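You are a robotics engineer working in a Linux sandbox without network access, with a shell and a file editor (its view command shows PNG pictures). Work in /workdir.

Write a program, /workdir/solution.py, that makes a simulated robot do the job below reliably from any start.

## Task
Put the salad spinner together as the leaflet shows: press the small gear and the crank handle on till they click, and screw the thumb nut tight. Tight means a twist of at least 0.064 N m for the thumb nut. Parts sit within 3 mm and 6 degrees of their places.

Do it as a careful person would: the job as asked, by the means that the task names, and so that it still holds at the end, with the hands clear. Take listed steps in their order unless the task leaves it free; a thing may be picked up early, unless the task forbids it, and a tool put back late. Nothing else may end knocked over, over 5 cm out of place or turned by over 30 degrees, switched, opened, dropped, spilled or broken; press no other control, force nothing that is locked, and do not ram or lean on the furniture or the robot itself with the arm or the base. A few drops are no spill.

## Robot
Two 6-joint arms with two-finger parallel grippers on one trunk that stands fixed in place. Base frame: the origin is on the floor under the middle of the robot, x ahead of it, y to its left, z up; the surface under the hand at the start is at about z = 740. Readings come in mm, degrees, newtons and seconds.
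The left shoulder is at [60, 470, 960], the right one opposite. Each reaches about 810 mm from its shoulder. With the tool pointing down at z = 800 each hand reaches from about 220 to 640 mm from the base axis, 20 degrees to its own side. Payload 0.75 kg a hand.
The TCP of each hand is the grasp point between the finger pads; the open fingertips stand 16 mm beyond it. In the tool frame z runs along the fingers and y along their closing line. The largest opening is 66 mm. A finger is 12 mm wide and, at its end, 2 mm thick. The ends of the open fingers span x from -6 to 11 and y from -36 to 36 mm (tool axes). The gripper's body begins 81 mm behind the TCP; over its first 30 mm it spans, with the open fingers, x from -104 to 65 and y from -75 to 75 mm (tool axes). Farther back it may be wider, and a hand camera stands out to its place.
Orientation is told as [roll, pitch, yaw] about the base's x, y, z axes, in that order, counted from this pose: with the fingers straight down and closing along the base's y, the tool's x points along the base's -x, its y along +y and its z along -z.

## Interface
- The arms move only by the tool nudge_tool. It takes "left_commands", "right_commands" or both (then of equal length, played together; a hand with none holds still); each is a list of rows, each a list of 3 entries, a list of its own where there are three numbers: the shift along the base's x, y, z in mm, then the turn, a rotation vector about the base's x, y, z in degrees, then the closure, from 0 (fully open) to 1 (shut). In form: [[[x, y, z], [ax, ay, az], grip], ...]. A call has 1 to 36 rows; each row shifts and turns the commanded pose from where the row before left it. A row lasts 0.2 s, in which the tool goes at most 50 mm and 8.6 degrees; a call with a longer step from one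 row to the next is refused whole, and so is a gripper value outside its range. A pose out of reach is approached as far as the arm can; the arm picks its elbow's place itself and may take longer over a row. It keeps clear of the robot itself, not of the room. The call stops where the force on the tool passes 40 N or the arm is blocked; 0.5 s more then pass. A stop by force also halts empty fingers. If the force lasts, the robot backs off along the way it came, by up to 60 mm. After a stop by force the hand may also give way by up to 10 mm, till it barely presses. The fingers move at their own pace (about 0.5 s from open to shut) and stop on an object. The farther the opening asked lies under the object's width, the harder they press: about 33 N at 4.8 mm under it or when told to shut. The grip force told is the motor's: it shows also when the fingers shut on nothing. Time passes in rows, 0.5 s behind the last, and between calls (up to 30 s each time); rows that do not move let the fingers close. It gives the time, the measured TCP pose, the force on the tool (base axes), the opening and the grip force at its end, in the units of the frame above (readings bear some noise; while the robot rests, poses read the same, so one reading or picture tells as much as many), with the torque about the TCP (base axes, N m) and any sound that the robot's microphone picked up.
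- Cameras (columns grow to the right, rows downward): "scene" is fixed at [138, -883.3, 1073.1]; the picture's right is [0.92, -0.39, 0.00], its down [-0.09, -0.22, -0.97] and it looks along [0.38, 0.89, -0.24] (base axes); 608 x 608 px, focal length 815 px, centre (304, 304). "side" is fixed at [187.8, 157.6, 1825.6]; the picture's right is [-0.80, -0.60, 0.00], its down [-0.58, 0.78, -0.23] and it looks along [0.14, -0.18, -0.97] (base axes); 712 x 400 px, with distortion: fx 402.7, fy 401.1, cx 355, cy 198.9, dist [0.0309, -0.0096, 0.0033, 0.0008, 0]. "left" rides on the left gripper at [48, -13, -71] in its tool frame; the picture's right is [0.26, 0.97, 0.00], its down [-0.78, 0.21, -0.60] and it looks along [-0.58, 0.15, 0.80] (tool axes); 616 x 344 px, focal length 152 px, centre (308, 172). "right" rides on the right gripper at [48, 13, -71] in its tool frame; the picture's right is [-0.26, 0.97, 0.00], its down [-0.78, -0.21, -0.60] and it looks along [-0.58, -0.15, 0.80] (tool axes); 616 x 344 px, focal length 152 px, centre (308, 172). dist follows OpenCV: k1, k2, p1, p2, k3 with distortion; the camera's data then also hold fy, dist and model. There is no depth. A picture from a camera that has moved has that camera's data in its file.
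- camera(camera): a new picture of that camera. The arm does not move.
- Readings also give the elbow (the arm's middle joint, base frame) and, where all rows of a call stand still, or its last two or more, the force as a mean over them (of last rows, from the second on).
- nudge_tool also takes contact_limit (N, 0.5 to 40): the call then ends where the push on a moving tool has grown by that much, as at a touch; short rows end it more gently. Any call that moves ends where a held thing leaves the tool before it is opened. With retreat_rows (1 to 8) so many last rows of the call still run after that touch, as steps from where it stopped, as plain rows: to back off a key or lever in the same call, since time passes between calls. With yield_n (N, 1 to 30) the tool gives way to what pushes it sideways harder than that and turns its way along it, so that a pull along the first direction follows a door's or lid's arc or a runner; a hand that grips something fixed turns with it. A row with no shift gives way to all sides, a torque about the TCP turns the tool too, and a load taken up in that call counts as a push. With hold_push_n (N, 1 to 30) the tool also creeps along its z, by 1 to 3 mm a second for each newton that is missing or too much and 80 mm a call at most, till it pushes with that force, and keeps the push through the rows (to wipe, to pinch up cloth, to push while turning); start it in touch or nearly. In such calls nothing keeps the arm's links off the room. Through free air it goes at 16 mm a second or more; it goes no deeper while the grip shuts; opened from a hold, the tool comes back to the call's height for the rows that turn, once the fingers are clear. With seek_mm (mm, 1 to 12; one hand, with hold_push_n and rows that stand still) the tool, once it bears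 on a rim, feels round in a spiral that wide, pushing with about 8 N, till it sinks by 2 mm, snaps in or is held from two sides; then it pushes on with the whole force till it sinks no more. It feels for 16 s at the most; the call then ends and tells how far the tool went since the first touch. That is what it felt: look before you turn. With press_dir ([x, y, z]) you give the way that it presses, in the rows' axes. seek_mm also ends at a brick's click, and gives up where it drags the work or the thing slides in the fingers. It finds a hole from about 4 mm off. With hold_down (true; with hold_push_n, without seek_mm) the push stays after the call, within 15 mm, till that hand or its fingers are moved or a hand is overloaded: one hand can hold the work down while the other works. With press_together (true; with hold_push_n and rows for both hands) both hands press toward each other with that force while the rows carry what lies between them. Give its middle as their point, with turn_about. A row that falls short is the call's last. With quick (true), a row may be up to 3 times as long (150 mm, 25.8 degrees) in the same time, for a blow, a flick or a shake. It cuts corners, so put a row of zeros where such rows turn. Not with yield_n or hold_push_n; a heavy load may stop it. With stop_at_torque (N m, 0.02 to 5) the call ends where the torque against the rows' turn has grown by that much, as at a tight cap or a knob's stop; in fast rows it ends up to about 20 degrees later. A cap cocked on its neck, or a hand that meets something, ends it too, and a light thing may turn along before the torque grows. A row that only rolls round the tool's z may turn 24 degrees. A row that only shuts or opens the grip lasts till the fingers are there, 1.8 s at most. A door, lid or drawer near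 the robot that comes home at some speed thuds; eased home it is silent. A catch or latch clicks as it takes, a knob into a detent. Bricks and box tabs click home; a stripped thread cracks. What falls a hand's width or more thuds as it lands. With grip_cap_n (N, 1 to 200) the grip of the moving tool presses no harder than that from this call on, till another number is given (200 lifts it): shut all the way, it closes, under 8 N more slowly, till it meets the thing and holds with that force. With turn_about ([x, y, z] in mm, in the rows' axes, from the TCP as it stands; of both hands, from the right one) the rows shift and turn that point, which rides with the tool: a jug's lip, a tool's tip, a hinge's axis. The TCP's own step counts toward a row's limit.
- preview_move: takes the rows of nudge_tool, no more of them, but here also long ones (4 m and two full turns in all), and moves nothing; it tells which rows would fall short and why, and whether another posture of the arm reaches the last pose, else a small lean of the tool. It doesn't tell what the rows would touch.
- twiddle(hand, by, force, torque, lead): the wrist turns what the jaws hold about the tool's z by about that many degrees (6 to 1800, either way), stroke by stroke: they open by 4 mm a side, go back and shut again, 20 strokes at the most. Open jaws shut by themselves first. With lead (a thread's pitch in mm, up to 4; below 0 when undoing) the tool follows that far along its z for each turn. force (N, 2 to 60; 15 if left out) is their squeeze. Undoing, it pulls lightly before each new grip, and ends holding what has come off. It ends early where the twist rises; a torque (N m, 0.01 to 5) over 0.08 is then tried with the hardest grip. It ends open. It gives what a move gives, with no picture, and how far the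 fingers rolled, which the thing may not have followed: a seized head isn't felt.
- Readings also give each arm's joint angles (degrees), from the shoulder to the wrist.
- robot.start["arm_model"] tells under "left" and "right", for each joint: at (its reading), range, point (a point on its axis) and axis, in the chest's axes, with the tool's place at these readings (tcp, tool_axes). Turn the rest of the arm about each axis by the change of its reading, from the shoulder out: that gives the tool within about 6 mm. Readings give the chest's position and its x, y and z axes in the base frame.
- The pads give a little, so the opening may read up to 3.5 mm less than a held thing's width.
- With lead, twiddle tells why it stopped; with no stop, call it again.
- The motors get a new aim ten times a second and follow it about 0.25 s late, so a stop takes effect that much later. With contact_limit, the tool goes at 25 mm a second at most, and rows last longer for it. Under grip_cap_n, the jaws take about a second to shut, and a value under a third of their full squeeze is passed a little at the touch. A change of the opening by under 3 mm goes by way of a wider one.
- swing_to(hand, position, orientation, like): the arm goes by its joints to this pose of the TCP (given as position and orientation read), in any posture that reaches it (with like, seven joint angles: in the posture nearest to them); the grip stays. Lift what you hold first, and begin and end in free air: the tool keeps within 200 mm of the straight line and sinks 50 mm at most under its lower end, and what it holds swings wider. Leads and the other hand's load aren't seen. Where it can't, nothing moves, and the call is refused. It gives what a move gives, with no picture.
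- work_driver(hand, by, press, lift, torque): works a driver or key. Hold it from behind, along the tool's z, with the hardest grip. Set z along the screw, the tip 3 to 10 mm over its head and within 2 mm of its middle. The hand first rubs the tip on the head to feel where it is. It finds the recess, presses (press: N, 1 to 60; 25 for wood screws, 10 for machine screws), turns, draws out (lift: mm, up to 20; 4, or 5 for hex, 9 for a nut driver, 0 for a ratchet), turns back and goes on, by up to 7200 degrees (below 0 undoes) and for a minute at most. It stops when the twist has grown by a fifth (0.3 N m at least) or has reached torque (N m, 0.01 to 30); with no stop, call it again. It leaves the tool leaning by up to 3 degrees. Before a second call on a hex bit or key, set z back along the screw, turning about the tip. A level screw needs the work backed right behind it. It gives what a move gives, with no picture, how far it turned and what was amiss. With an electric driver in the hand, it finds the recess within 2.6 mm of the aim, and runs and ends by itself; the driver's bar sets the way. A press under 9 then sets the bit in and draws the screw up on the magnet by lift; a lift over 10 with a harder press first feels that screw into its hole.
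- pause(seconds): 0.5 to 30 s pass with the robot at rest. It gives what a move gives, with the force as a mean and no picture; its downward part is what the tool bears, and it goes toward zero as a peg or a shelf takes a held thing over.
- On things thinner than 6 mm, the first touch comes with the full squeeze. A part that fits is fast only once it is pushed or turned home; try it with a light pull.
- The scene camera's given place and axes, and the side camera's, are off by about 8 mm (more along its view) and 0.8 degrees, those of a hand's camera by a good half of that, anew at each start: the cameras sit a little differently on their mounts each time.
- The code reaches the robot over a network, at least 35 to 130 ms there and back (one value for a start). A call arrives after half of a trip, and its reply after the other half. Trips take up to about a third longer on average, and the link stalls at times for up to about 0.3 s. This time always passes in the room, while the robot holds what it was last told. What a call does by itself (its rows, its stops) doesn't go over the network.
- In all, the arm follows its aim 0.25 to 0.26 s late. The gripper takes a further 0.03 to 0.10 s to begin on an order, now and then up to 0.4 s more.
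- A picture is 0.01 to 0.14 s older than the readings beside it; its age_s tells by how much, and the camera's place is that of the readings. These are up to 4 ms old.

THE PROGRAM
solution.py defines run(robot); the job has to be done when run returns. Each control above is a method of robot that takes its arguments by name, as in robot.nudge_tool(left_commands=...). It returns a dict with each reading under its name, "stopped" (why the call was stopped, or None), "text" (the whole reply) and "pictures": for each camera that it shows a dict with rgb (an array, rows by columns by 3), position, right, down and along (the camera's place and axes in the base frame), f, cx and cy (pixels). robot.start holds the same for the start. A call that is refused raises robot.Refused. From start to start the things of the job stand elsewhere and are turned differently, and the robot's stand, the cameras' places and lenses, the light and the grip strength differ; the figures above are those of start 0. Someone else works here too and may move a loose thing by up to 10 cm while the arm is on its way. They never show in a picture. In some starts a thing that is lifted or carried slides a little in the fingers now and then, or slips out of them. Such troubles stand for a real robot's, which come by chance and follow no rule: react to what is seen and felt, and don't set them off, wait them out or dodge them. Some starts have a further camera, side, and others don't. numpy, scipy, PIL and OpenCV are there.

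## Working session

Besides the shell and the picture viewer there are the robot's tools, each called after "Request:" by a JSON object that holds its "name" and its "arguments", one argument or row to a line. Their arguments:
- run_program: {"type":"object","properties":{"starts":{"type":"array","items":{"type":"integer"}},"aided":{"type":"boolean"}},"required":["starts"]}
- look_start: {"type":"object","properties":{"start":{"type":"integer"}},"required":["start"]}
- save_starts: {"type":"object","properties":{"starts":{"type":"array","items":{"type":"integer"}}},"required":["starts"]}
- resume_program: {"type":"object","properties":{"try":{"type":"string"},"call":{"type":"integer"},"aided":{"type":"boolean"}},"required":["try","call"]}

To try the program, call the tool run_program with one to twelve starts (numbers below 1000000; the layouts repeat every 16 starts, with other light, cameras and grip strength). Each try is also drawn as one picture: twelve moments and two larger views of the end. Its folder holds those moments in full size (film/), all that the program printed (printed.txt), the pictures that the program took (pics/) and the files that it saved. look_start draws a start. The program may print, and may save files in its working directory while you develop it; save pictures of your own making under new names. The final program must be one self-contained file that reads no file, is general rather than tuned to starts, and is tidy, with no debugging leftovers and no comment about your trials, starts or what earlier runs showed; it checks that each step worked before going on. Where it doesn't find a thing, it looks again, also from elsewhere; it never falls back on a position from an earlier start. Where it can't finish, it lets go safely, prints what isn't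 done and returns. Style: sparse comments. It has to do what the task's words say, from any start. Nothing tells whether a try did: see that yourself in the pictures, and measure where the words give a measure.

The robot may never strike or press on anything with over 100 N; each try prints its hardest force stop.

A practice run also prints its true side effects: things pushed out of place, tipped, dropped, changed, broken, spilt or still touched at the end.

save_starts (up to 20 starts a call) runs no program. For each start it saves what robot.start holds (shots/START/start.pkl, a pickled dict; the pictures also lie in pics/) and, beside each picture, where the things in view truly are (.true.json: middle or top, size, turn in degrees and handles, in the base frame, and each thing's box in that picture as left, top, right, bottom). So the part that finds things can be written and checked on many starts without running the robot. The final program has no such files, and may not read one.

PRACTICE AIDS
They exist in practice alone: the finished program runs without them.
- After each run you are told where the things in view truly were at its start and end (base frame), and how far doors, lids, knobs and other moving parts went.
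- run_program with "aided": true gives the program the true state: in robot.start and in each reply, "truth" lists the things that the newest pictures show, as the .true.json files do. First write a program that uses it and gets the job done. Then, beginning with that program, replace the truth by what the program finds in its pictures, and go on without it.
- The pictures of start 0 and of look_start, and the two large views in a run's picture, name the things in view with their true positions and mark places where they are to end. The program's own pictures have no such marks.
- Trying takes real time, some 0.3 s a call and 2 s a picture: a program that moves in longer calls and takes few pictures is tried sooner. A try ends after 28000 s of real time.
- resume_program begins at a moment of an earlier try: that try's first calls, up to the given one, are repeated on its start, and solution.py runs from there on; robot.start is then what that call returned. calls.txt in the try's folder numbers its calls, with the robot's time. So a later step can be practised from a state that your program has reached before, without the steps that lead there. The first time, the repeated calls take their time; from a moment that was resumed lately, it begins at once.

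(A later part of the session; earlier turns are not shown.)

```bash
cd /workdir && cat src/35_find.py src/40_arm.py
```

```text
# ---------------------------------------------------------------- finding parts

# radius and height of the round face that shows best from above
FACES = {"bowl": (74, 4), "basket": (78, 62), "disc": (79, 8), "lid": (91, 9),
         "wheel": (35, 6), "gear": (14, 8), "nut": (13.5, 10), "handle": (12, 20)}
# the turn of the handle on its side, and the height of its underside's middle then
LYING, LYING_HEIGHT = rot([-83, 0, 0]), 9.4
WORKTOP = np.array([[225.0, -640.0], [715.0, 640.0]])


def round_mask(radius, size):
    return (np.hypot(*np.ogrid[-size:size + 1, -size:size + 1]) <= radius).astype(np.float32)


def candidates(view, name, base, near=None, within=None):
    """Places on the plane at height base where a round patch has the part's colour and size."""
    radius, level = FACES[name]
    step = 2.0 if radius < 40 else 4.0
    low, high = WORKTOP if near is None else (near[:2] - within, near[:2] + within)
    corner, size = low - radius - 20, ((high - low + 2 * radius + 40) / step).astype(int)
    clear = view.from_above(view.clear(), base + level, corner, size, step)
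    like = view.from_above(view.colour(SHAPES[name].colour), base + level, corner, size, step) * clear
    band = lambda a, b: round_mask(b / step, int(b / step) + 1) - round_mask(a / step, int(b / step) + 1)
    bands = (band(61, 74), band(25, 55)) if name == "bowl" else (band(-1, radius), band(radius + 4, radius + 14))
    (inside, seen), (outside, _) = (
        [cv2.filter2D(m, -1, k / k.sum(), borderType=cv2.BORDER_CONSTANT) for m in (like, clear)] for k in bands)
    score = (inside / (seen + 0.02) - outside / (_ + 0.02)) * (np.minimum(seen, _) > (0.7 if radius < 40 else 0.4))
    found = []
    for _ in range(4):
        i = np.array(np.unravel_index(np.argmax(score), score.shape))
        if score[tuple(i)] < 0.25:
            break
        if np.all(corner + i * step > np.maximum(low, WORKTOP[0] - 50)) and np.all(corner + i * step < np.minimum(high, WORKTOP[1])):
            found.append((np.r_[corner + i * step, base], float(score[tuple(i)])))
        cv2.circle(score, (int(i[1]), int(i[0])), int(1.5 * radius / step), 0, -1)
    return found


def best_turn(view, pose, colour, inside, outside, angles):
    """The pose turned about its axis so that the inside points show the colour and the others don't."""
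    def mean(points, R):
        uv = view.pixels(pose.p + points @ R.T)
        seen = view.sample(view.clear(), uv)
        return np.sum(view.sample(view.colour(colour), uv) * seen), np.sum(seen)

    def contrast(R):
        (a, m), (b, n) = mean(inside, R), mean(outside, R)
        return (a / m - b / n) * min(m / len(inside) * 1.5, 1) if min(m, n) > 1 else 0.0

    scores = [contrast(pose.R @ spin(a)) for a in angles]
    return Pose(pose.p, pose.R @ spin(angles[int(np.argmax(scores))]), pose.support, pose.count, pose.info), max(scores)


def with_turn(view, name, pose):
    """Finds how the part is turned, for those where it shows."""
    if name == "wheel":
        arm = np.array([(x, y, 22) for x in range(30, 56, 3) for y in (-4, 0, 4)] + [(PIN, 0, z) for z in range(22, 37)])
        return best_turn(view, pose, "green", arm, np.vstack([arm @ spin(a).T for a in (-30, 30)]), range(0, 360, 2))[0]
    if name == "gear":
        tips = np.vstack([circle(r, 10, count=12) for r in (13, 14, 15)])
        return best_turn(view, pose, "orange", tips, tips @ spin(15).T, range(0, 30, 3))[0]
    if name == "lid":
        stud = np.array([(STUD + x, y, z) for x, y in ((0, 0), (2.5, 0), (-2.5, 0), (0, 2.5), (0, -2.5)) for z in range(24, 54, 3)])
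        return best_turn(view, pose, "dark", stud, np.vstack([stud @ spin(a).T for a in (-25, 25)]), range(0, 360, 2))[0]
    return pose


def turn_to_stud(view, lid, known):
    """Turns the lid's pose to where the stud's tip shows; if it is hidden, to the known turn."""
    rough = with_turn(view, "lid", lid).R
    turns = [rough] if known is None else [lid.R @ spin(heading(lid.R.T @ known[:, 0])), rough]
    tip = max((fit(STUD_TIP, [view], Pose(lid.p + R @ spin(a) @ [STUD, 0, 54]), (4, 2, 1.5), (2, 2, 0.01), 0.01)
               for R in turns for a in range(-6, 7, 3)), key=lambda pose: pose.support * min(pose.count, 12))
    if tip.support > 0.35 and tip.count > 8:
        lid.R = lid.R @ spin(heading(lid.R.T @ (tip.p - lid.p)))
    else:
        stud = lid.p + turned((8, 30), (8, 54), x=STUD, count=8) @ turns[0].T
        lid.R = rough if view.sample(view.clear(), view.pixels(stud)).min() > 0.5 else turns[0]


def lies(pose):
    return tilt_of(pose.R) > 45


def footing(pose):
    """The height of what a part stands or lies on."""
    return pose.p[2] - LYING_HEIGHT * lies(pose)


def fallen_handle(view, p):
    """The best fit of the handle on its side, where a standing one would show at p."""
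    middle = view.on_plane(view.pixels(p + 20 * UP), p[2] + LYING_HEIGHT + 2)
    return max((fit(SHAPES["handle"], [view], Pose(middle - 15 * R[:, 2], R), (4, 2, 1.5), (30, 30, 2), 0.7, 15.0)
                for a in range(0, 360, 30) for R in [spin(a) @ LYING]), key=lambda pose: pose.support)


def detect(view, name, base=TABLE + 2, near=None, within=None, avoid=(), known=None):
    """The best fit of the part in the picture, or None. known is how the part was turned when last seen."""
    best, big = None, FACES[name][0] > 40
    for p, score in candidates(view, name, base, near, within):
        if any(norm(flat(p - c)) < r for c, r in avoid):
            continue
        guesses = [Pose(p) if big else with_turn(view, name, Pose(p))]
        if name == "wheel" and known is not None:
            guesses.append(Pose(p, spin(heading(known[:, 0]))))
        for shift in [np.zeros(3)] + [3 * toward(a) for a in range(0, 360, 90) if near is not None and score > 0.5]:
            pose = max((fit(SHAPES[name], [view], Pose(g.p + shift, g.R), (8, 4, 2, 1.5) if big else (4, 2, 1.5), (30, 30, 3),
                            3.0 if big else 0.7, 3.0 if name in ("wheel", "gear") else 0.01) for g in guesses),
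                       key=lambda pose: pose.support)
            pose.score = score * pose.support
            if pose.support > 0.5 and abs(pose.p[2] - base) < 22 and (best is None or pose.score > best.score):
                best = pose
            if pose.support > (0.88 if big else 0.7):
                break
        if name == "handle" and base < TABLE + 15 and near is not None and score > 0.4 and pose.support < 0.85:
            pose = fallen_handle(view, p)
            pose.score = score * (pose.support - 0.1)
            if pose.support > 0.7 and (best is None or pose.score > best.score):
                best = pose
    if best and name == "lid":
        turn_to_stud(view, best, known)
    return best


def slide(shape, view, guess, turns, leans):
    """The held part's pose, searched along the ways in which it can slide, tip and turn in the fingers."""
    edges = [e for e in shape.outline(view, guess.p, guess.R, 4.0) if e[3] == shape.colour]
    if not edges:
        return guess
    points, _, normals = (np.vstack([e[i] for e in edges]) for i in range(3))
    pivot, best = view.p + 8 * view.R[:, 2], (-np.inf, guess)
    like, clear, limit = view.colour(shape.colour), view.clear(), np.array(view.rgb.shape[1::-1]) - 1
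    at = lambda image, uv: image[tuple(np.moveaxis(np.clip(np.rint(uv), 0, limit).astype(int), 2, 0)[::-1])]
    shifts = np.mgrid[-6:6.1:1.0, 0:1, -9:30.1:1.5].reshape(3, -1).T
    for tip, lean in product(range(-15, 16, 3), leans):
        swung = rot(view.R @ [lean, tip, 0])
        p = pivot + swung @ (guess.p - pivot) + shifts @ view.R.T
        for turn in turns:
            R = swung @ guess.R @ spin(turn)
            uv = view.pixels(p[:, None] + points @ R.T)
            seen = at(clear, uv)
            step = (at(like, uv - 2.5 * normals) - at(like, uv + 2.5 * normals)) * seen
            score = step.sum(1) / (seen.sum(1) + 0.2 * len(points)) - 0.004 * (abs(tip) + 2 * abs(lean) + np.linalg.norm(shifts, axis=1))
            best = max(best, (score.max(), Pose(p[np.argmax(score)], R)), key=lambda c: c[0])
    return best[1]


# ---------------------------------------------------------------- the arms

STIFFNESS = 4.0  # N m per degree, shoulder and elbow
REACH = 585.0  # shoulder to wrist, with the elbow still a little bent
OPEN = 66.0


class Link:
    """The robot, its latest readings and what its microphone has picked up."""

    def __init__(self, robot):
        self.robot, self.reading, self.snapped = robot, robot.start, False

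    def call(self, name, **arguments):
        try:
            reply = getattr(self.robot, name)(**arguments)
        except self.robot.Refused as refusal:
            raise Failed(f"{name} was refused: {refusal}")
        if "clock" in reply:
            self.reading = reply
        self.snapped |= "snap" in str(reply.get("heard"))
        return reply


class Arm:
    """Poses are true ones: the joints' readings plus the offsets that the pictures have shown."""

    def __init__(self, link, side):
        self.link, self.side, self.shoulder = link, side, shoulder(side)
        self.offset, self.lead, self.bias = np.zeros(6), np.zeros(6), np.zeros(3)
        self.lens, self.gain = mount(side), np.ones(3)
        self.closure, self.holds, self.held, self.command = 0.0, None, None, DOWN

    def read(self, name):
        return np.asarray(self.link.reading[f"{self.side}_{name}"], float)

    @property
    def joints(self):
        R = Rotation.from_euler("xyz", self.read("orientation"), degrees=True).as_matrix() @ DOWN
        return inverse(self.side, self.read("position"), R)

    @property
    def pose(self):
        return self.forward(self.joints)

    @property
    def width(self):
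        return float(self.read("gripper_width"))

    @property
    def twist(self):
        return -SIDE[self.side] * self.joints[5]

    def forward(self, q):
        return forward(self.side, q + self.offset)

    def inverse(self, p, R):
        return inverse(self.side, p, R) - self.offset

    def stretch(self, p, R):
        return norm(p - 200 * R[:, 2] - self.shoulder)

    def drawn_in(self, p, R):
        """The nearest place at that height which is in reach."""
        wrist = p - 200 * R[:, 2] - self.shoulder
        return p - unit(flat(wrist)) * max(0.0, norm(wrist[:2]) - np.sqrt(REACH ** 2 - wrist[2] ** 2))

    def look(self):
        return View(self, self.link.call("camera", camera=self.side)["pictures"][self.side], self.width)

    def play_rows(self, rows, **limits):
        """Plays rows of (shift, turn) and keeps track of the commanded orientation."""
        for i in range(0, len(rows), 36):
            batch = [[list(map(float, shift)), list(map(float, turn)), self.closure] for shift, turn in rows[i:i + 36]]
            stopped = self.link.call("nudge_tool", **{f"{self.side}_commands": batch}, **limits)["stopped"]
            if stopped:
                self.lead, self.command = np.zeros(6), forward(self.side, self.joints)[1]
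                return stopped
            for _, turn, _ in batch:
                self.command = rot(turn) @ self.command
        return None

    def roll(self, angle, step=23.0, **limits):
        """Turns the last joint alone."""
        count = int(abs(angle) / step) + 1
        return self.play_rows([(np.zeros(3), self.command[:, 2] * angle / count)] * count, **limits)

    def send(self, path):
        """Commands these joint angles, one row each."""
        poses = [forward(self.side, q) for q in [self.joints + self.lead, *path]]
        rows = []
        for (p0, R0), (p1, R1) in zip(poses, poses[1:]):
            shift, turn = p1 - p0, rotvec(R1 @ R0.T)
            parts = int(max(norm(shift) / 48, norm(turn) / 8.4)) + 1
            rows += [(shift / parts, turn / parts)] * parts
        stopped = self.play_rows(rows)
        if not stopped:
            self.lead = path[-1] - self.joints
        return stopped

    def play(self):
        """How many degrees friction holds each joint behind its command."""
        p, R = self.pose
        return np.array([0.15, 0.13 + 0.0016 * norm(flat(p - 200 * R[:, 2] - self.shoulder)), 0.38, 0.1, 0.17, 0.1])

    def move(self, p, R, step=30.0):
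        """A straight move, with each joint's command leading it by its play."""
        p0, start, play = self.pose[0], self.joints, self.play()
        change = self.inverse(p, R) - start
        count = int(max(norm(p - p0) / step, np.abs(change).max() / 6.5)) + 1
        last, lead, way, path = start, np.clip(self.lead, -play, play), np.zeros(6), []
        for t in np.arange(1, count + 1) / count:
            q = self.inverse(p0 + (p - p0) * t, self.forward(start + change * t)[1])
            way = np.where(np.abs(q - last) > 0.04 / count, np.sign(q - last), way)
            lead = np.where(way != 0, way * play, lead * 0.8)
            path.append(q + lead)
            last = q
        stopped = self.send(path)
        if not stopped:
            play = self.play()
            moved = ((self.joints - start) * way > 0.1) | (np.abs(change) > 2)
            self.lead = np.where(moved, way * play, np.clip(self.lead, -play, play))
        return stopped

    def turn_joints(self, change):
        """Turns single joints; the others keep their commands."""
        play, start = self.play(), self.joints
        stopped = self.send([start + change + np.where(change == 0, np.clip(self.lead, -play, play), np.sign(change) * play)])
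        self.lead = np.where((self.joints - start) * np.sign(change) > 0.1, np.sign(change) * play, np.clip(self.lead, -play, play))
        return stopped

    def lever(self, point):
        """How far a point of the tool moves for each degree of each joint."""
        q = self.joints
        places = [p + R @ point for p, R in map(self.forward, [q, *(q + 0.01 * np.eye(6))])]
        return 100 * (np.array(places[1:]) - places[0])

    def lower(self, p, R):
        """Comes down on the pose in shrinking steps, so that the big joints don't reverse. False if it is blocked."""
        short = False
        for _ in range(6):
            z = self.pose[0][2]
            gap = z - p[2]
            if gap < 1.5 and norm(flat(self.pose[0] - p)) < 2.5:
                break
            step = 0.6 * gap if gap > 7 else gap
            if self.move(flat(p, z - step), R, 12.0):
                return False
            again, short = short, z - self.pose[0][2] < 0.7 * step - 3
            if short and again or self.read("ft_force")[2] > (7 if short else 12):
                return False
        return True

    def rise(self, height, step=10.0):
        p, R = self.pose
        self.travel(self.drawn_in(p + height * UP, R), R, 0.0, step)

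    def reset_command(self):
        """Rises a little by a call that sets the command itself, so that the command is known exactly."""
        p, R = forward(self.side, self.joints)
        p = self.drawn_in(p + 30 * UP, R)
        angles = Rotation.from_matrix(R @ DOWN).as_euler("xyz", degrees=True)
        self.link.call("swing_to", hand=self.side, position=p.tolist(), orientation=angles.tolist(),
                       like=self.read("joint angles").tolist())
        self.lead, self.command = np.zeros(6), R

    def aim(self, point, target, tolerance):
        """Swings the wrist until the shoulder alone would bring that point of the tool down on the target."""
        for _ in range(int(4 / tolerance)):
            p, R = self.pose
            lever, miss = self.lever(point), target - p - R @ point
            miss -= lever[1] * miss[2] / lever[1, 2]
            change = np.linalg.solve(lever[3:5, :2].T, miss[:2])
            change *= np.abs(change) * np.linalg.norm(lever[3:5, :2], axis=1) > tolerance
            if not change.any():
                break
            self.turn_joints(np.r_[0, 0, 0, np.clip(change, -1, 1), 0])

    def dip(self, depth):
        return self.turn_joints(np.eye(6)[1] * depth / -self.lever(np.zeros(3))[1, 2])

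    def travel(self, p, R, height, step=35.0):
        """Up to that height, across, and down to the pose."""
        p0, R0 = self.pose
        legs = [(flat(p0, height), R0)] if p0[2] < height - 8 else []
        legs += [(flat(p, height), R)] if p[2] < height - 8 else []
        for q, Q in [(self.drawn_in(*leg), leg[1]) for leg in legs] + [(p, R)]:
            if self.move(q, Q, step):
                raise Failed(f"the {self.side} arm was stopped on its way")

    def grip(self, width, **limits):
        self.closure = float(np.clip(1 - width / OPEN, 0, 1))
        self.play_rows([(np.zeros(3), np.zeros(3))] * 2, **limits)

    def push(self, p, R, force, step=4.0):
        """Goes down to the pose; where it is blocked it presses with up to that force. Gives the height left.

        The shoulder and elbow lead by what an upright force bends them, so nothing is dragged sideways.
        """
        load, play = 0.0, self.play()
        for _ in range(40):
            z, q = self.pose[0][2], self.joints
            if z < p[2] + 0.7:
                break
            change = self.inverse(flat(p, max(z - step, p[2])), R) - q
            bend = -np.degrees(self.lever(np.zeros(3))[:, 2]) * [0, 1, 1, 0, 0, 0] * load / 1000 / STIFFNESS
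            lead = np.where(np.abs(change) > 0.15, np.sign(change) * play, np.clip(self.lead, -play, play))
            if self.send([q + change + np.r_[lead[0], play[1], lead[2:]] + bend]):
                break
            sunk = z - self.pose[0][2]
            if self.link.snapped:
                force = 0.0
            if sunk < 0.8:
                if load >= force:
                    break
                load = min(load + 4.0, force)
            elif sunk > 0.7 * step:
                load = max(load - 8.0, 0.0)
        left = self.pose[0][2] - p[2]
        self.send([self.joints])
        return left

    def part_pose(self):
        p, R = self.pose
        return Pose(p + R @ self.held.p, R @ self.held.R)

    def tool_pose(self, p, R):
        """The tool's pose that brings the held part to this pose."""
        tool = R @ self.held.R.T
        return p - tool @ self.held.p, tool


class Calibration:
    """Finds the joints' offsets from round parts that lie level, at a known height, and are seen more than once."""

    def __init__(self, arms):
        self.arms, self.sightings = list(arms), []

    def add(self, view, name, pose, height, group):
        pose = fit(SHAPES[name], [view], pose, (3, 2, 1.5), (50, 50, 50), 20.0)
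        if pose.support < 0.8 or pose.count < 60:
            return
        spread = np.linalg.inv(pose.info)[:5, :5] * 0.7 + np.diag([0.5, 0.5, 0.7, 0.2, 0.2]) ** 2
        self.sightings.append((view.arm, inverse(view.arm.side, *view.read), view.R.T @ (pose.p - view.p),
                               view.R.T @ pose.R[:, 2], np.linalg.cholesky(np.linalg.inv(spread)).T, height, group))

    def update(self):
        groups = list({s[-1]: 0 for s in self.sightings})

        def seen(x):
            for arm, q, p, axis, weight, height, group in self.sightings:
                tool_p, tool_R = forward(arm.side, q + x[:12].reshape(2, 6)[self.arms.index(arm)])
                yield tool_p + tool_R @ p, np.degrees(tool_R @ axis), weight, height, groups.index(group)

        def misses(x):
            return np.concatenate([weight @ np.r_[p - flat(x[12 + 2 * i:], height), -axis[1], axis[0]]
                                   for p, axis, weight, height, i in seen(x)])

        if not groups:
            return
        x = np.concatenate([arm.offset for arm in self.arms])
        x = np.concatenate([x] + [np.median([s[0][:2] for s in seen(x) if s[-1] == i], 0) for i in range(len(groups))])
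        usual = np.tile([0.9, 1.0, 1.5, 2.2, 2.2, 2.5], 2)
        for scale in (8.0, 2.0):
            x, _ = solve(misses, x, scale, lambda v: v[:12] / usual, steps=3)
        for arm, offset in zip(self.arms, x[:12].reshape(2, 6)):
            arm.offset = offset
```

```bash
cd /workdir && cat src/10_geometry.py src/20_vision.py src/30_shapes.py; cat build.py x9.py hook.py ed.py
```

```text
"""Assembles the salad spinner by visual servoing with the two hand cameras (mm, degrees, newtons)."""
from collections import namedtuple
from copy import copy
from itertools import product

import cv2
import numpy as np
from scipy.ndimage import gaussian_filter, gaussian_filter1d, map_coordinates
from scipy.spatial.transform import Rotation

UP = np.array([0.0, 0.0, 1.0])
DOWN = np.diag([-1.0, 1.0, -1.0])
FLANGE = np.array([[0.0, 0.0, 1.0], [0.0, 1.0, 0.0], [-1.0, 0.0, 0.0]])
SIDE = {"left": 1, "right": -1}
TABLE = 740.0


class Failed(Exception):
    pass


# ---------------------------------------------------------------- geometry

def rot(vector):
    return Rotation.from_rotvec(np.radians(np.asarray(vector, float))).as_matrix()


def rotvec(matrix):
    return np.degrees(Rotation.from_matrix(matrix).as_rotvec())


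def spin(angle):
    return rot(UP * angle)


def norm(v):
    return float(np.linalg.norm(v))


def unit(v):
    return np.asarray(v, float) / max(norm(v), 1e-9)


def flat(v, z=0.0):
    return np.array([v[0], v[1], z], float)


def heading(v):
    return float(np.degrees(np.arctan2(v[1], v[0])))


def toward(angle):
    return spin(angle)[:, 0]


def wrap(angle, period=360.0):
    return (angle + period / 2) % period - period / 2


def swing(a, b):
    """The smallest rotation that takes direction a to direction b."""
    axis = np.cross(a, b)
    return rot(unit(axis) * np.degrees(np.arctan2(norm(axis), np.dot(a, b))))


def tilt_of(R):
    return float(np.degrees(np.arccos(np.clip(R[2, 2], -1, 1))))


def ramp(x, low, high):
    return np.clip((x - low) / (high - low), 0, 1)


def solve(residuals, x, scale, priors, steps=4):
    """Gauss-Newton with Cauchy weights on the residuals and plain weights on the priors."""
    x = np.array(x, float)
    both = lambda v: np.concatenate([residuals(v), priors(v)])
    plain = len(priors(x))
    for _ in range(steps):
        r = both(x)
        J = np.column_stack([(both(x + d) - r) * 1e3 for d in np.eye(len(x)) * 1e-3])
        w = 1 / (1 + (r / scale) ** 2)
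        w[len(w) - plain:] = 1
        H = J.T @ (J * w[:, None]) + 1e-9 * np.eye(len(x))
        x -= np.linalg.solve(H, J.T @ (w * r))
    return x, H


def shoulder(side):
    return np.array([60.0, 470.0 * SIDE[side], 960.0])


def forward(side, q):
    s = -SIDE[side]
    R = spin(s * q[0]) @ rot([0, q[1], 0])
    p = shoulder(side) + R @ [60, 0, 300]
    R = R @ rot([0, q[2] - 90, 0])
    p = p + R @ [300, 0, 0]
    R = R @ rot([s * q[3], 0, 0]) @ rot([0, q[4], 0]) @ rot([s * q[5], 0, 0])
    return p + R @ [200, 0, 0], R @ FLANGE


def inverse(side, p, R):
    s = -SIDE[side]
    w = p - 200 * R[:, 2] - shoulder(side)
    upper, d = np.hypot(60, 300), min(norm(w), 605.0)
    lift = np.degrees(np.arctan2(w[2], np.hypot(w[0], w[1]))
                      + np.arccos(np.clip((upper ** 2 + d ** 2 - 9e4) / (2 * upper * d), -1, 1)))
    bend = np.degrees(np.arccos(np.clip((upper ** 2 + 9e4 - d ** 2) / (600 * upper), -1, 1)))
    q1 = 90 - lift - heading([300, 60])
    q2 = 270 - lift - bend - q1
    wrist = (spin(heading(w)) @ rot([0, q1 + q2 - 90, 0])).T @ R @ FLANGE.T
    a, b, c = Rotation.from_matrix(wrist).as_euler("XYX", degrees=True)
    return np.array([s * heading(w), q1, q2, s * a, b, s * c])


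# ---------------------------------------------------------------- pictures

def mount(side):
    """Nominal place and axes (rows: right, down, along) of a hand's camera in its tool frame."""
    s = -SIDE[side]
    along = unit([-0.5767, -0.1526 * s, 0.8025])
    right = unit([-0.256 * s, 0.9667, 0])
    right = unit(right - along * (along @ right))
    return np.array([48.05, 12.8 * s, -70.8]), np.array([right, np.cross(along, right), along])


def finger_edges(width):
    """Points and tangents on the outline of both fingers, in the tool frame."""
    points, tangents = [], []
    for s in (1, -1):
        for a, b, t in (((8.65, 2.0, 15.65), (15.55, 16.6, -18), np.linspace(0.08, 1, 24)),
                        ((-1.04, 0.14, 15.65), (8.65, 0.14, 15.65), np.linspace(0.2, 0.8, 6)),
                        ((-25.2, 6.8, -52), (-1.04, 0.11, 15.65), np.linspace(0, 0.95, 36))):
            a, b = (np.array([x, s * (width / 2 + y), z]) for x, y, z in (a, b))
            points.append(a + (b - a) * t[:, None])
            tangents.append(np.tile(unit(b - a) * s, (len(t), 1)))
    return np.vstack(points), np.vstack(tangents)


FINGER_SLICES = [(15.65, -1.0, 8.7, 0.0, 2.0), (-18, -13.0, 15.6, 0.0, 16.6), (-35, -19.0, 24.0, 2.0, 26.0),
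                 (-52, -25.2, 31.0, 5.0, 33.0), (-62, -27.0, 28.0, 5.0, 33.0)]


def finger_solids(width):
    for s in (1, -1):
        boxes = [[(x, s * (width / 2 + y), z) for x in (x0, x1) for y in (y0, y1)]
                 for z, x0, x1, y0, y1 in FINGER_SLICES]
        for a, b in zip(boxes, boxes[1:]):
            yield np.array(a + b)


class View:
    """One picture of a hand's camera, with the pose that the arm read for its tool."""

    def __init__(self, arm, picture, width):
        self.arm, self.width = arm, width
        self.rgb = np.asarray(picture["rgb"], np.float32)
        self.f, self.centre = picture["f"], np.array([picture["cx"], picture["cy"]]) - 0.5
        place, axes = mount(arm.side)
        u, _, v = np.linalg.svd(np.array([picture["right"], picture["down"], picture["along"]]).T @ axes)
        self.read = np.asarray(picture["position"], float) - u @ v @ place - arm.bias, u @ v
        self.hidden, self.maps = [], {}
        self.place()

    def place(self):
        self.p, self.R = self.arm.forward(inverse(self.arm.side, *self.read))
        place, axes = self.arm.lens
        self.eye, self.axes = self.p + self.R @ place, axes @ self.R.T
        return self

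    def hide(self, solids):
        self.hidden = list(solids)
        self.maps.pop("clear", None)

    def pixels(self, points):
        c = (np.asarray(points) - self.eye) @ self.axes.T
        return self.f * c[..., :2] / np.maximum(c[..., 2:], 4.0) + self.centre

    def on_plane(self, uv, z):
        uv = (np.asarray(uv, float) - self.centre) / self.f
        d = np.concatenate([uv, np.ones(uv.shape[:-1] + (1,))], -1) @ self.axes
        return self.eye + d * (z - self.eye[2]) / np.minimum(d[..., 2:], -1e-3)

    def clear(self):
        """1 where neither the fingers nor what they hold hide the room."""
        if "clear" not in self.maps:
            mask = np.ones(self.rgb.shape[:2], np.uint8)
            for solid in [self.p + s @ self.R.T for s in finger_solids(self.width)] + self.hidden:
                uv = self.pixels(solid).astype(np.float32)
                cv2.fillConvexPoly(mask, np.rint(cv2.convexHull(uv)).astype(np.int32), 0)
            mask[0] = mask[-50:] = mask[:, [0, -1]] = 0
            self.maps["clear"] = cv2.erode(mask, np.ones((3, 3), np.uint8)).astype(np.float32)
        return self.maps["clear"]

    def colour(self, name):
        """How much each pixel looks like that colour, 0 to 1."""
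        if name not in self.maps:
            r, g, b = np.moveaxis(gaussian_filter(self.rgb, (0.5, 0.5, 0)) * self.arm.gain + 5, 2, 0)
            rg, gb = np.log(r / g), np.log(g / b)
            self.maps[name] = {
                "green": lambda: ramp(-rg, 0.02, 0.22) * ramp(gb, 0.1, 0.26),
                "ring": lambda: ramp(-rg, -0.08, 0.1) * ramp(gb, 0.03, 0.1),
                "orange": lambda: ramp(rg, 0.28, 0.46) * ramp(gb / np.maximum(rg, 0.3), 0.45, 0.75),
                "red": lambda: ramp(rg - 1.3 * gb, 0.0, 0.35) * ramp(rg, 0.15, 0.4),
                "white": lambda: ramp(-np.hypot(rg - 0.03, gb - 0.07), -0.27, -0.12) * ramp(g, 70, 125),
                "wood": lambda: ramp(-np.hypot(rg - 0.22, (gb - 0.36) * 0.7), -0.17, -0.11) * ramp(g, 55, 75),
                "dark": lambda: -np.log(r + g + b + 60) * 1.5,
            }[name]().astype(np.float32)
        return self.maps[name]

    def sample(self, image, uv):
        return map_coordinates(image, [uv[..., 1], uv[..., 0]], order=1, mode="nearest")

    def edges(self, uv, normals, colour, span):
        """Where the colour ends along each outward normal, and how sure that is."""
        s = np.arange(-span - 3, span + 3.01, 0.25)
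        line = uv[:, None] + s[None, :, None] * normals[:, None]
        slopes = [gaussian_filter1d(self.sample(layer, line), 2.6, axis=1, order=1) * 4
                  for layer in np.moveaxis(self.rgb, 2, 0)]
        strength = np.sqrt(sum(g ** 2 for g in slopes))
        like = gaussian_filter1d(self.sample(self.colour(colour), line), 2, axis=1)
        gate = np.clip(np.roll(like, 7, 1) - np.roll(like, -7, 1), 0, 1)
        peak = (strength >= np.roll(strength, 1, 1)) & (strength > np.roll(strength, -1, 1))
        score = np.sqrt(np.minimum(strength, 60)) * gate * peak * (1 - 0.35 * (s / (span + 1)) ** 2)
        i, k = np.arange(len(uv)), np.argmax(score[:, 12:-12], 1) + 12
        a, b, c = strength[i, k - 1], strength[i, k], strength[i, k + 1]
        offset = s[k] + 0.25 * np.clip(0.5 * (a - c) / np.minimum(a - 2 * b + c, -1e-6), -1, 1)
        return uv + offset[:, None] * normals, ramp(score[i, k], 0.25, 1.8)

    def from_above(self, image, z, corner, size, step):
        """The image laid flat on the plane at height z; rows run along x, columns along y."""
        x, y = np.meshgrid(*(corner[i] + step * np.arange(size[i]) for i in (0, 1)), indexing="ij")
        uv = self.pixels(np.dstack([x, y, np.full(x.shape, z)])).astype(np.float32)
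        return cv2.remap(image, uv[..., 0], uv[..., 1], cv2.INTER_LINEAR)


def calibrate_lens(side, views):
    """The camera's true place on the gripper, from the outline of the open fingers against all that lay behind them."""
    place, axes = mount(side)
    view = copy(views[0])
    view.rgb = np.max([v.rgb for v in views], 0)
    light = view.rgb.sum(2)
    finger = ramp(-light / np.percentile(light, 70), -0.85, -0.42)
    view.maps = {"finger": finger}
    points, tangents = finger_edges(np.mean([v.width for v in views]))

    def pixels(points, x):
        c = (points - place - x[..., None, :3]) @ (rot(x[3:]) if x.ndim == 1 else np.eye(3)) @ axes.T
        return view.f * c[..., :2] / c[..., 2:] + view.centre

    def normals(x):
        t = pixels(points + 0.1 * tangents, x) - pixels(points, x)
        return np.c_[t[:, 1], -t[:, 0]] / np.linalg.norm(t, axis=1)[:, None]

    def refine(x):
        for span in (4, 3, 2):
            n = normals(x)
            edges, sure = view.edges(pixels(points, x), n, "finger", span)
            x, _ = solve(lambda v: np.sum((pixels(points, v) - edges) * n, 1) * sure, x, span / 7,
                         lambda v: v * np.repeat([0.07, 1.2], 3))
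        return x

    def contrast(x):
        uv, n = pixels(points, x), 1.5 * normals(x)
        return np.sum(view.sample(finger, uv - n) - view.sample(finger, uv + n)) - 2 * x[3:] @ x[3:]

    grid = np.mgrid[-16:16.1:1, -13:13.1:1, -19.5:19.6:1.5].reshape(3, -1).T
    uv = np.clip(np.rint(pixels(points, grid)).astype(int), 0, np.array(light.shape[::-1]) - 1)
    slope = sum(gaussian_filter(finger, 2, order=order)[uv[..., 1], uv[..., 0]] @ normals(np.zeros(6))[:, i]
                for i, order in enumerate([(0, 1), (1, 0)]))
    starts = []
    for _ in range(8):
        starts.append(grid[np.argmin(slope)])
        slope[np.linalg.norm(grid - starts[-1], axis=1) < 3] = 0
    x = max((refine(np.r_[start, 0, 0, 0]) for start in starts), key=contrast)
    return place + x[:3], axes @ rot(x[3:]).T


def white_balance(view):
    """Channel gains that give the table top its usual colour."""
    top = view.from_above(view.rgb * view.clear()[..., None], TABLE, (260, -550), (100, 275), 4.0).reshape(-1, 3) + 5
    ratios = np.log(top[:, :2] / top[:, 1:])
    usual = middle = np.array([0.22, 0.35])
    for radius in (0.17, 0.1, 0.07):
        wood = (np.linalg.norm(ratios - middle, axis=1) < radius) & (top[:, 1] > 60)
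        if wood.sum() < 200:
            return np.ones(3)
        middle = np.median(ratios[wood], 0)
    return np.exp([usual[0] - middle[0], 0, middle[1] - usual[1]]) * 130 / np.median(top[wood, 1])

# ---------------------------------------------------------------- the parts' shapes

def circle(radius, z, x=0.0, count=48):
    a = np.linspace(0, 2 * np.pi, count, endpoint=False)
    return np.c_[x + radius * np.cos(a), radius * np.sin(a), np.full(count, float(z))]


def turned(*profile, x=0.0, count=48):
    return np.vstack([circle(r, z, x, count) for r, z in profile])


def teeth(count, profile, z0, z1):
    tooth = np.array([(r, s * half, z) for r, half in profile for s in (1, -1) for z in (z0, z1)], float)
    return [tooth @ spin(360 * i / count).T for i in range(count)]


def bar(x0, x1, half, z0, z1):
    return np.array([(x, y, z) for x in (x0, x1) for y in (-half, half) for z in (z0, z1)], float)


class Shape:
    """Convex solids whose joint outline shows in one colour, and rings that bound a colour or a dark hole."""

    def __init__(self, colour, solids, rings=()):
        self.colour, self.solids, self.rings = colour, solids, rings

    def outline(self, view, p, R, spacing=2.0):
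        """Visible edges as (points in the part's frame, pixels, outward normals, colour)."""
        found = []
        hulls = []
        for solid in self.solids:
            uv = view.pixels(p + solid @ R.T)
            order = cv2.convexHull(uv.astype(np.float32), returnPoints=False).ravel()
            hulls.append((solid[order], uv[order]))
        if hulls:
            points, uv, normals = map(np.vstack, zip(*(self.along(view, p, R, *h, spacing) for h in hulls)))
            mask = np.zeros(np.array(view.rgb.shape[:2]) * 2, np.uint8)
            for _, corners in hulls:
                cv2.fillConvexPoly(mask, np.rint(corners * 32).astype(np.int32), 1, shift=4)
            free = view.sample(mask.astype(np.float32), (uv + normals) * 2) < 0.4
            found.append((points[free], uv[free], normals[free], self.colour))
        for ring, colour, side in self.rings:
            points, uv, normals = self.along(view, p, R, ring, view.pixels(p + ring @ R.T), spacing / 2)
            found.append((points, uv, normals * side, colour))
        visible = []
        for points, uv, normals, colour in found:
            keep = np.minimum(view.sample(view.clear(), uv), view.sample(view.clear(), uv + normals)) > 0.9
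            visible.append((points[keep], uv[keep], normals[keep], colour))
        return [edge for edge in visible if len(edge[0])]

    @staticmethod
    def along(view, p, R, corners, uv, spacing):
        step = np.roll(uv, -1, 0) - uv
        length = np.maximum(np.linalg.norm(step, axis=1), 1e-6)
        ends = np.cumsum(length)
        count = int(np.clip(ends[-1] / spacing, 8, 260))
        at = (np.arange(count) + 0.5) * ends[-1] / count
        i = np.searchsorted(ends, at)
        points = corners[i] + (np.roll(corners, -1, 0) - corners)[i] * (1 - (ends[i] - at) / length[i])[:, None]
        sense = np.sign(np.sum(uv[:, 0] * step[:, 1] - uv[:, 1] * step[:, 0]))
        return points, view.pixels(p + points @ R.T), sense * np.c_[step[i, 1], -step[i, 0]] / length[i, None]


class Pose:
    """A part's pose: p is the middle of its underside, R's third column its axis."""

    def __init__(self, p, R=np.eye(3), support=0.0, count=0, info=None):
        self.p, self.R, self.support, self.count, self.info = np.array(p, float), R, support, count, info

    def at(self, x=0.0, z=0.0):
        return self.p + self.R @ [x, 0, z]


def fit(shape, views, guess, spans=(6, 3, 2, 1.5), shift=(30, 30, 30), tilt=5.0, turn=0.01, axes=np.eye(3)):
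    """Fits the shape's edges to the pictures. shift, tilt and turn say how well the guess is known on those axes."""
    sigma = np.r_[shift, np.ones(2) * tilt, turn]
    pose = lambda v: (guess.p + axes @ v[:3], rot(axes @ v[3:]) @ guess.R)
    x, H, seen = np.zeros(6), None, []

    def misses(v):
        p, R = pose(v)
        return np.concatenate([np.sum((w.pixels(p + m @ R.T) - e) * n, 1) * k for w, m, n, e, k in seen])

    for span in spans:
        seen = [(view, points, normals, *view.edges(uv, normals, colour, span))
                for view in views for points, uv, normals, colour in shape.outline(view, *pose(x))]
        if not seen:
            return Pose(guess.p, guess.R)
        x, H = solve(misses, x, max(0.35, span / 5), lambda v: v / sigma, steps=3)
    sure = np.concatenate([k for *_, k in seen])
    hits = (np.abs(misses(x)) < 0.9 * sure) & (sure > 0.25)
    return Pose(*pose(x), float(hits.mean()), int(hits.sum()), H)


STUD, PIN = 49.5, 48.0
SHAPES = {
    "bowl": Shape("ring", [], [(circle(74, 4), "ring", 1)]),
    "basket": Shape("green", [turned((62, 0), (78, 60), (78, 64))]),
    "disc": Shape("orange", [turned((79, 7.5), (79, 10.5))]),
    "lid": Shape("white", [turned((91, 6), (91, 9))], [(circle(6, 21), "dark", 1)]),
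    "gear": Shape("orange", [turned((11.5, 0), (11.5, 10), (10.5, 13.5), count=24)]
                  + teeth(12, [(11, 2.0), (16.3, 0.7)], 0, 10)),
    "wheel": Shape("green", [turned((33, 0), (33, 8)), turned((11, 8), (11, 22), count=24), bar(0, PIN + 3, 5.7, 16, 22),
                             turned((9.2, 21), (9.2, 22), x=PIN, count=24), turned((4, 22), (4, 37), x=PIN, count=16)]
                   + teeth(30, [(32.5, 2.0), (37.5, 0.7)], 0, 8), [(circle(5.3, 22), "dark", 1)]),
    "nut": Shape("red", [turned((9, 0), (13.5, 3), (13.5, 14), count=32)]),
    "handle": Shape("white", [turned((9.5, 0), (9.5, 20), count=32), turned((9.5, 16), (12, 20), (12, 26), (9, 30), count=32)]),
}
HELD = {**SHAPES, "basket": Shape("green", SHAPES["basket"].solids, [
    (circle(74.4, 56), "green", -1), (circle(69.3, 36.5), "green", 1), (circle(67.5, 30), "green", -1)])}
STUD_TIP = Shape("dark", [turned((4, -9), (4, -1), (3.2, 0), count=16)])
import sys,glob,pickle,base64
# usage: build.py [exp.py [run tag]]   (no args: final program)
src=''.join(open(f).read() for f in sorted(glob.glob('/workdir/src/*.py')))
if len(sys.argv)>1:
    src+=open('/workdir/hook.py').read()
    blob=None
    if len(sys.argv)>2:
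        d=pickle.load(open(glob.glob(f'/workdir/runs/{sys.argv[2]}*/log.pkl')[0],'rb')); b=d['states'][sys.argv[3]]; print('resume at call',pickle.loads(b)['call']); blob=base64.b64encode(b).decode()
    src+=f'\nSTATE={blob!r}\n'+open(sys.argv[1]).read()
open('/workdir/solution.py','w').write(src); compile(src,'s','exec')
def run(robot):
    for t in robot.start.get('truth', []): TRUTH[t['name'].split()[-1]] = t
    j=Job(robot)
    if STATE: restore(j,STATE)
    try: go(j)
    except Exception: print(traceback.format_exc()); _print('CRASH')
    dump()
def go(j): whole(j)


# ================================================================ dev hooks
import pickle, base64, traceback, time
np.set_printoptions(precision=2, suppress=True, linewidth=220)
TRACE = []
_print = print
def print(*a): TRACE.append(' '.join(map(str, a)))
LOG, FITS, STATES, TRUTH, BASE = [], [], {}, {}, [0]
_call, _look, _fit = Link.call, Arm.look, fit
KNOWN = ('left_', 'right_', 'chest', 'clock', 'taken', 'stops so far', 'left joints', 'right joints')
def call(self, name, **k):
    r = _call(self, name, **k)
    LOG.append((name, k, {a: b for a, b in r.items() if a != 'pictures'}))
    for t in r.get('truth', []): TRUTH[t['name'].split()[-1]] = t
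    for l in r['text'].splitlines():
        if not l.startswith(KNOWN): print(f'   [{len(LOG)}] {l[:170]}')
    return r
Link.call = call
_vinit = View.__init__
VIEWS = []
def vinit(self, arm, picture, width):
    _vinit(self, arm, picture, width); self.index = len(VIEWS); self.call = len(LOG)
    VIEWS.append(dict(side=arm.side, call=len(LOG), width=width, picture={**{a: b for a, b in picture.items() if a != 'rgb'}, 'png': cv2.imencode('.png', np.ascontiguousarray(picture['rgb']))[1]}, truth=dict(TRUTH)))
View.__init__ = vinit
def fit(shape, views, guess, *a, **k):
    r = _fit(shape, views, guess, *a, **k); v = views[0]
    name = next((n for D in (SHAPES, HELD) for n, s in D.items() if s is shape), "stud" if shape is STUD_TIP else '?')
    FITS.append(dict(view=v.index, name=name, guess=(guess.p, guess.R), args=(a, k), result=(r.p, r.R, r.support, r.count), hidden=v.hidden,
                     arm=(v.arm.offset.copy(), v.arm.lens, v.arm.gain, v.arm.bias), by=traceback.extract_stack()[-2].name, by2=traceback.extract_stack()[-3].name))
    return r
def freeze(o):
    if isinstance(o, Pose): return ('Pose', dict(o.__dict__))
    if isinstance(o, Table): return ('Table', {a: b for a, b in o.__dict__.items() if a not in ('cells', 'margin')} | {'tray': cv2.imencode('.png', o.tray)[1]})
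    if isinstance(o, dict): return {a: freeze(b) for a, b in o.items()}
    return o
def thaw(o):
    if isinstance(o, tuple) and len(o) == 2 and isinstance(o[0], str) and o[0] == 'Pose':
        p = Pose([0, 0, 0]); p.__dict__.update(o[1]); return p
    if isinstance(o, tuple) and len(o) == 2 and isinstance(o[0], str) and o[0] == 'Table':
        t = Table.__new__(Table); t.__dict__.update(o[1]); t.tray = cv2.imdecode(t.tray, 0)
        t.cells = np.dstack([*(np.indices(t.SIZE) * t.STEP + t.CORNER[:, None, None]), np.zeros(t.SIZE)])
        t.margin = sum(cv2.distanceTransform(m, cv2.DIST_L2, 5) for m in (t.tray, 1 - t.tray)) * t.STEP
        return t
    if isinstance(o, dict): return {a: thaw(b) for a, b in o.items()}
    return o
def mark(job, tag):
    STATES[tag] = pickle.dumps(dict(call=len(LOG)+BASE[0], job={a: freeze(b) for a, b in job.__dict__.items() if a not in ('link', 'arms', 'calibration', 'views')},
        arms={s: {a: freeze(b) for a, b in m.__dict__.items() if a != 'link'} for s, m in job.arms.items()},
        sight=[(s[0].side,) + tuple(s[1:]) for s in job.calibration.sightings]))
    print(f'== {tag} at call {len(LOG)+BASE[0]} clock {job.link.reading["clock"]} pics {len(VIEWS)} cpu {time.process_time():.0f} wall {time.time()-T0:.0f}')
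def restore(job, blob):
    d = pickle.loads(base64.b64decode(blob)); job.__dict__.update(thaw(d['job'])); BASE[0] = d['call']
    for s, m in job.arms.items(): m.__dict__.update(thaw(d['arms'][s]))
    job.calibration.sightings = [(job.arms[s[0]],) + tuple(s[1:]) for s in d['sight']]
def dump():
    open('trace.txt', 'w').write('\n'.join(TRACE) + '\n'); _print([l[:60] for l in TRACE if l.startswith(('Trouble', 'NOT'))])
    pickle.dump(dict(log=LOG, fits=FITS, views=VIEWS, states=STATES), open('log.pkl', 'wb'))
def tr(name):
    t = TRUTH.get(name)
    return f"T({t['centre'][0]:.0f},{t['centre'][1]:.0f} z{t['foot_top_z'][0]:.0f} y{t['yaw']:.0f} t{t['tilt']})" if t and 'tilt' in t else ''
def v3(p): return ','.join(f'{x:.1f}' for x in p)
def ps(p): return f'({v3(p.p)} y{heading(p.R[:, 0]):.0f} t{tilt_of(p.R):.1f}' + (f' s{p.support:.2f}/{p.count})' if p.count else ')') if p else 'None'

def after(cls, name, say):
    inner = getattr(cls, name)
    def outer(self, *a, **k):
        r = inner(self, *a, **k); text = say(self, r, *a, **k)
        if text: print(f' {len(LOG)+BASE[0]} {name}: {text}')
        return r
    setattr(cls, name, outer)
def ori_s(arm): p, R = arm.pose; return f'{arm.side[0]} lean{tilt_of(R @ DOWN):.0f} q6 {arm.twist:.0f} str{arm.stretch(p, R):.0f}'
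def part_s(arm): return f'{ps(arm.part_pose())} {tr(arm.holds)} F{arm.read("ft_force")[2]:.0f}' if arm.holds else ''
def survey_s(j, r):
    err = lambda n, p: v3(p.at(9.9 * (n == 'wheel')) - flat(TRUTH[n]['centre'], TRUTH[n]['foot_top_z'][0])) if n in TRUTH else v3(p.p)
    return ' '.join(f'{n}({err(n, p)})' for n, p in j.parts.items()) + f' front {j.table.front:.0f} ' + '\n    ' + ' '.join(f'{s[0]}[{v3(a.offset)}] lens {v3(a.lens[0] - mount(s)[0])} {v3(rotvec(a.lens[1].T @ mount(s)[1]))}' for s, a in j.arms.items())
after(Job, 'survey', survey_s)
after(Job, 'choose_spot', lambda j, r: v3(r))
after(Job, 'search', lambda j, r, n: f'{n} {ps(r)} {tr(n)}')
after(Job, 'inspect', lambda j, r, arm, n: f'{n} {ps(j.parts[n])} {tr(n)}')
after(Job, 'pick', lambda j, r, arm, n, lean: f'{n} {ps(j.parts[n])} {ori_s(arm)} w{arm.width} held {v3(arm.held.p)} {tr(n)}')
after(Job, 'measure', lambda j, r, arm: f'gap {r:.1f} off {v3((arm.part_pose().p - j.entry(arm.holds))[:2])} held {v3(arm.held.p)} s{arm.held.support:.2f} w{arm.width} {part_s(arm)}' + (f' on {ps(j.parts[SEATS[arm.holds].parent])}' if arm.holds in SMALL else ''))
after(Job, 'lid_under_handle', lambda j, r, arm, lid: f't{tilt_of(r.R):.1f} s{r.support:.2f} {tr("lid")} {tr("wheel")}')
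after(Job, 'press_on_pin', lambda j, r, arm, p, Q: f'{r}')
after(Job, 'bowl_change', lambda j, r, b: f'{r:.3f}')
after(Job, 'find_nut', lambda j, r, v: f'{ps(j.parts["nut"])} {tr("nut")}')
after(Job, 'release', lambda j, r, arm: '')
after(Job, 'free_place', lambda j, r, arm, n: v3(r))
after(Job, 'review', lambda j, r, v, p: 'MOVED ' + ' '.join(f'{n}{v3(q.p)}' for n, q in j.parts.items()) if r else '')
after(Job, 'seated', lambda j, r, arm, n: f'{r} {ps(j.parts[n])} rel {v3(j.parts[n].p - j.parts[SEATS[n].parent].at(SEATS[n].x, SEATS[n].home))} {tr(n)}')
after(Arm, 'push', lambda arm, r, p, R, force, *a: f'{force} {part_s(arm)}')
after(Arm, 'dip', lambda arm, r, d: part_s(arm))
after(Arm, 'lower', lambda arm, r, p, R: '' if r else f'BLOCKED {v3(arm.pose[0] - p)}')
after(Arm, 'roll', lambda arm, r, a, *b, **k: '' if a <= 0 else f'{a:.0f} tcp {v3(arm.pose[0])} q6 {arm.twist:.0f} T{arm.read("torque")[2]} F{arm.read("ft_force")[2]:.0f} w{arm.width} {tr("nut")} {tr("lid")}')
def whole(j, first=0, last=99):
    j.next = getattr(j, 'next', first)
    for i, (words, step) in enumerate(j.steps()):
        if j.next <= i <= last:
            if not j.attempt(step): print('NOT DONE', words); break
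            j.next = i + 1; mark(j, str(i))
    j.attempt(j.clear_hands)
TRIES = 3; T0 = time.time()
def sub(f,a,b,n=1):
    f='/workdir/'+f; s=open(f).read(); assert s.count(a)==n,(f,a,s.count(a)); open(f,'w').write(s.replace(a,b))
J='src/50_job.py'; A='src/40_arm.py'; F='src/35_find.py'; S='src/30_shapes.py'; V='src/20_vision.py'
```

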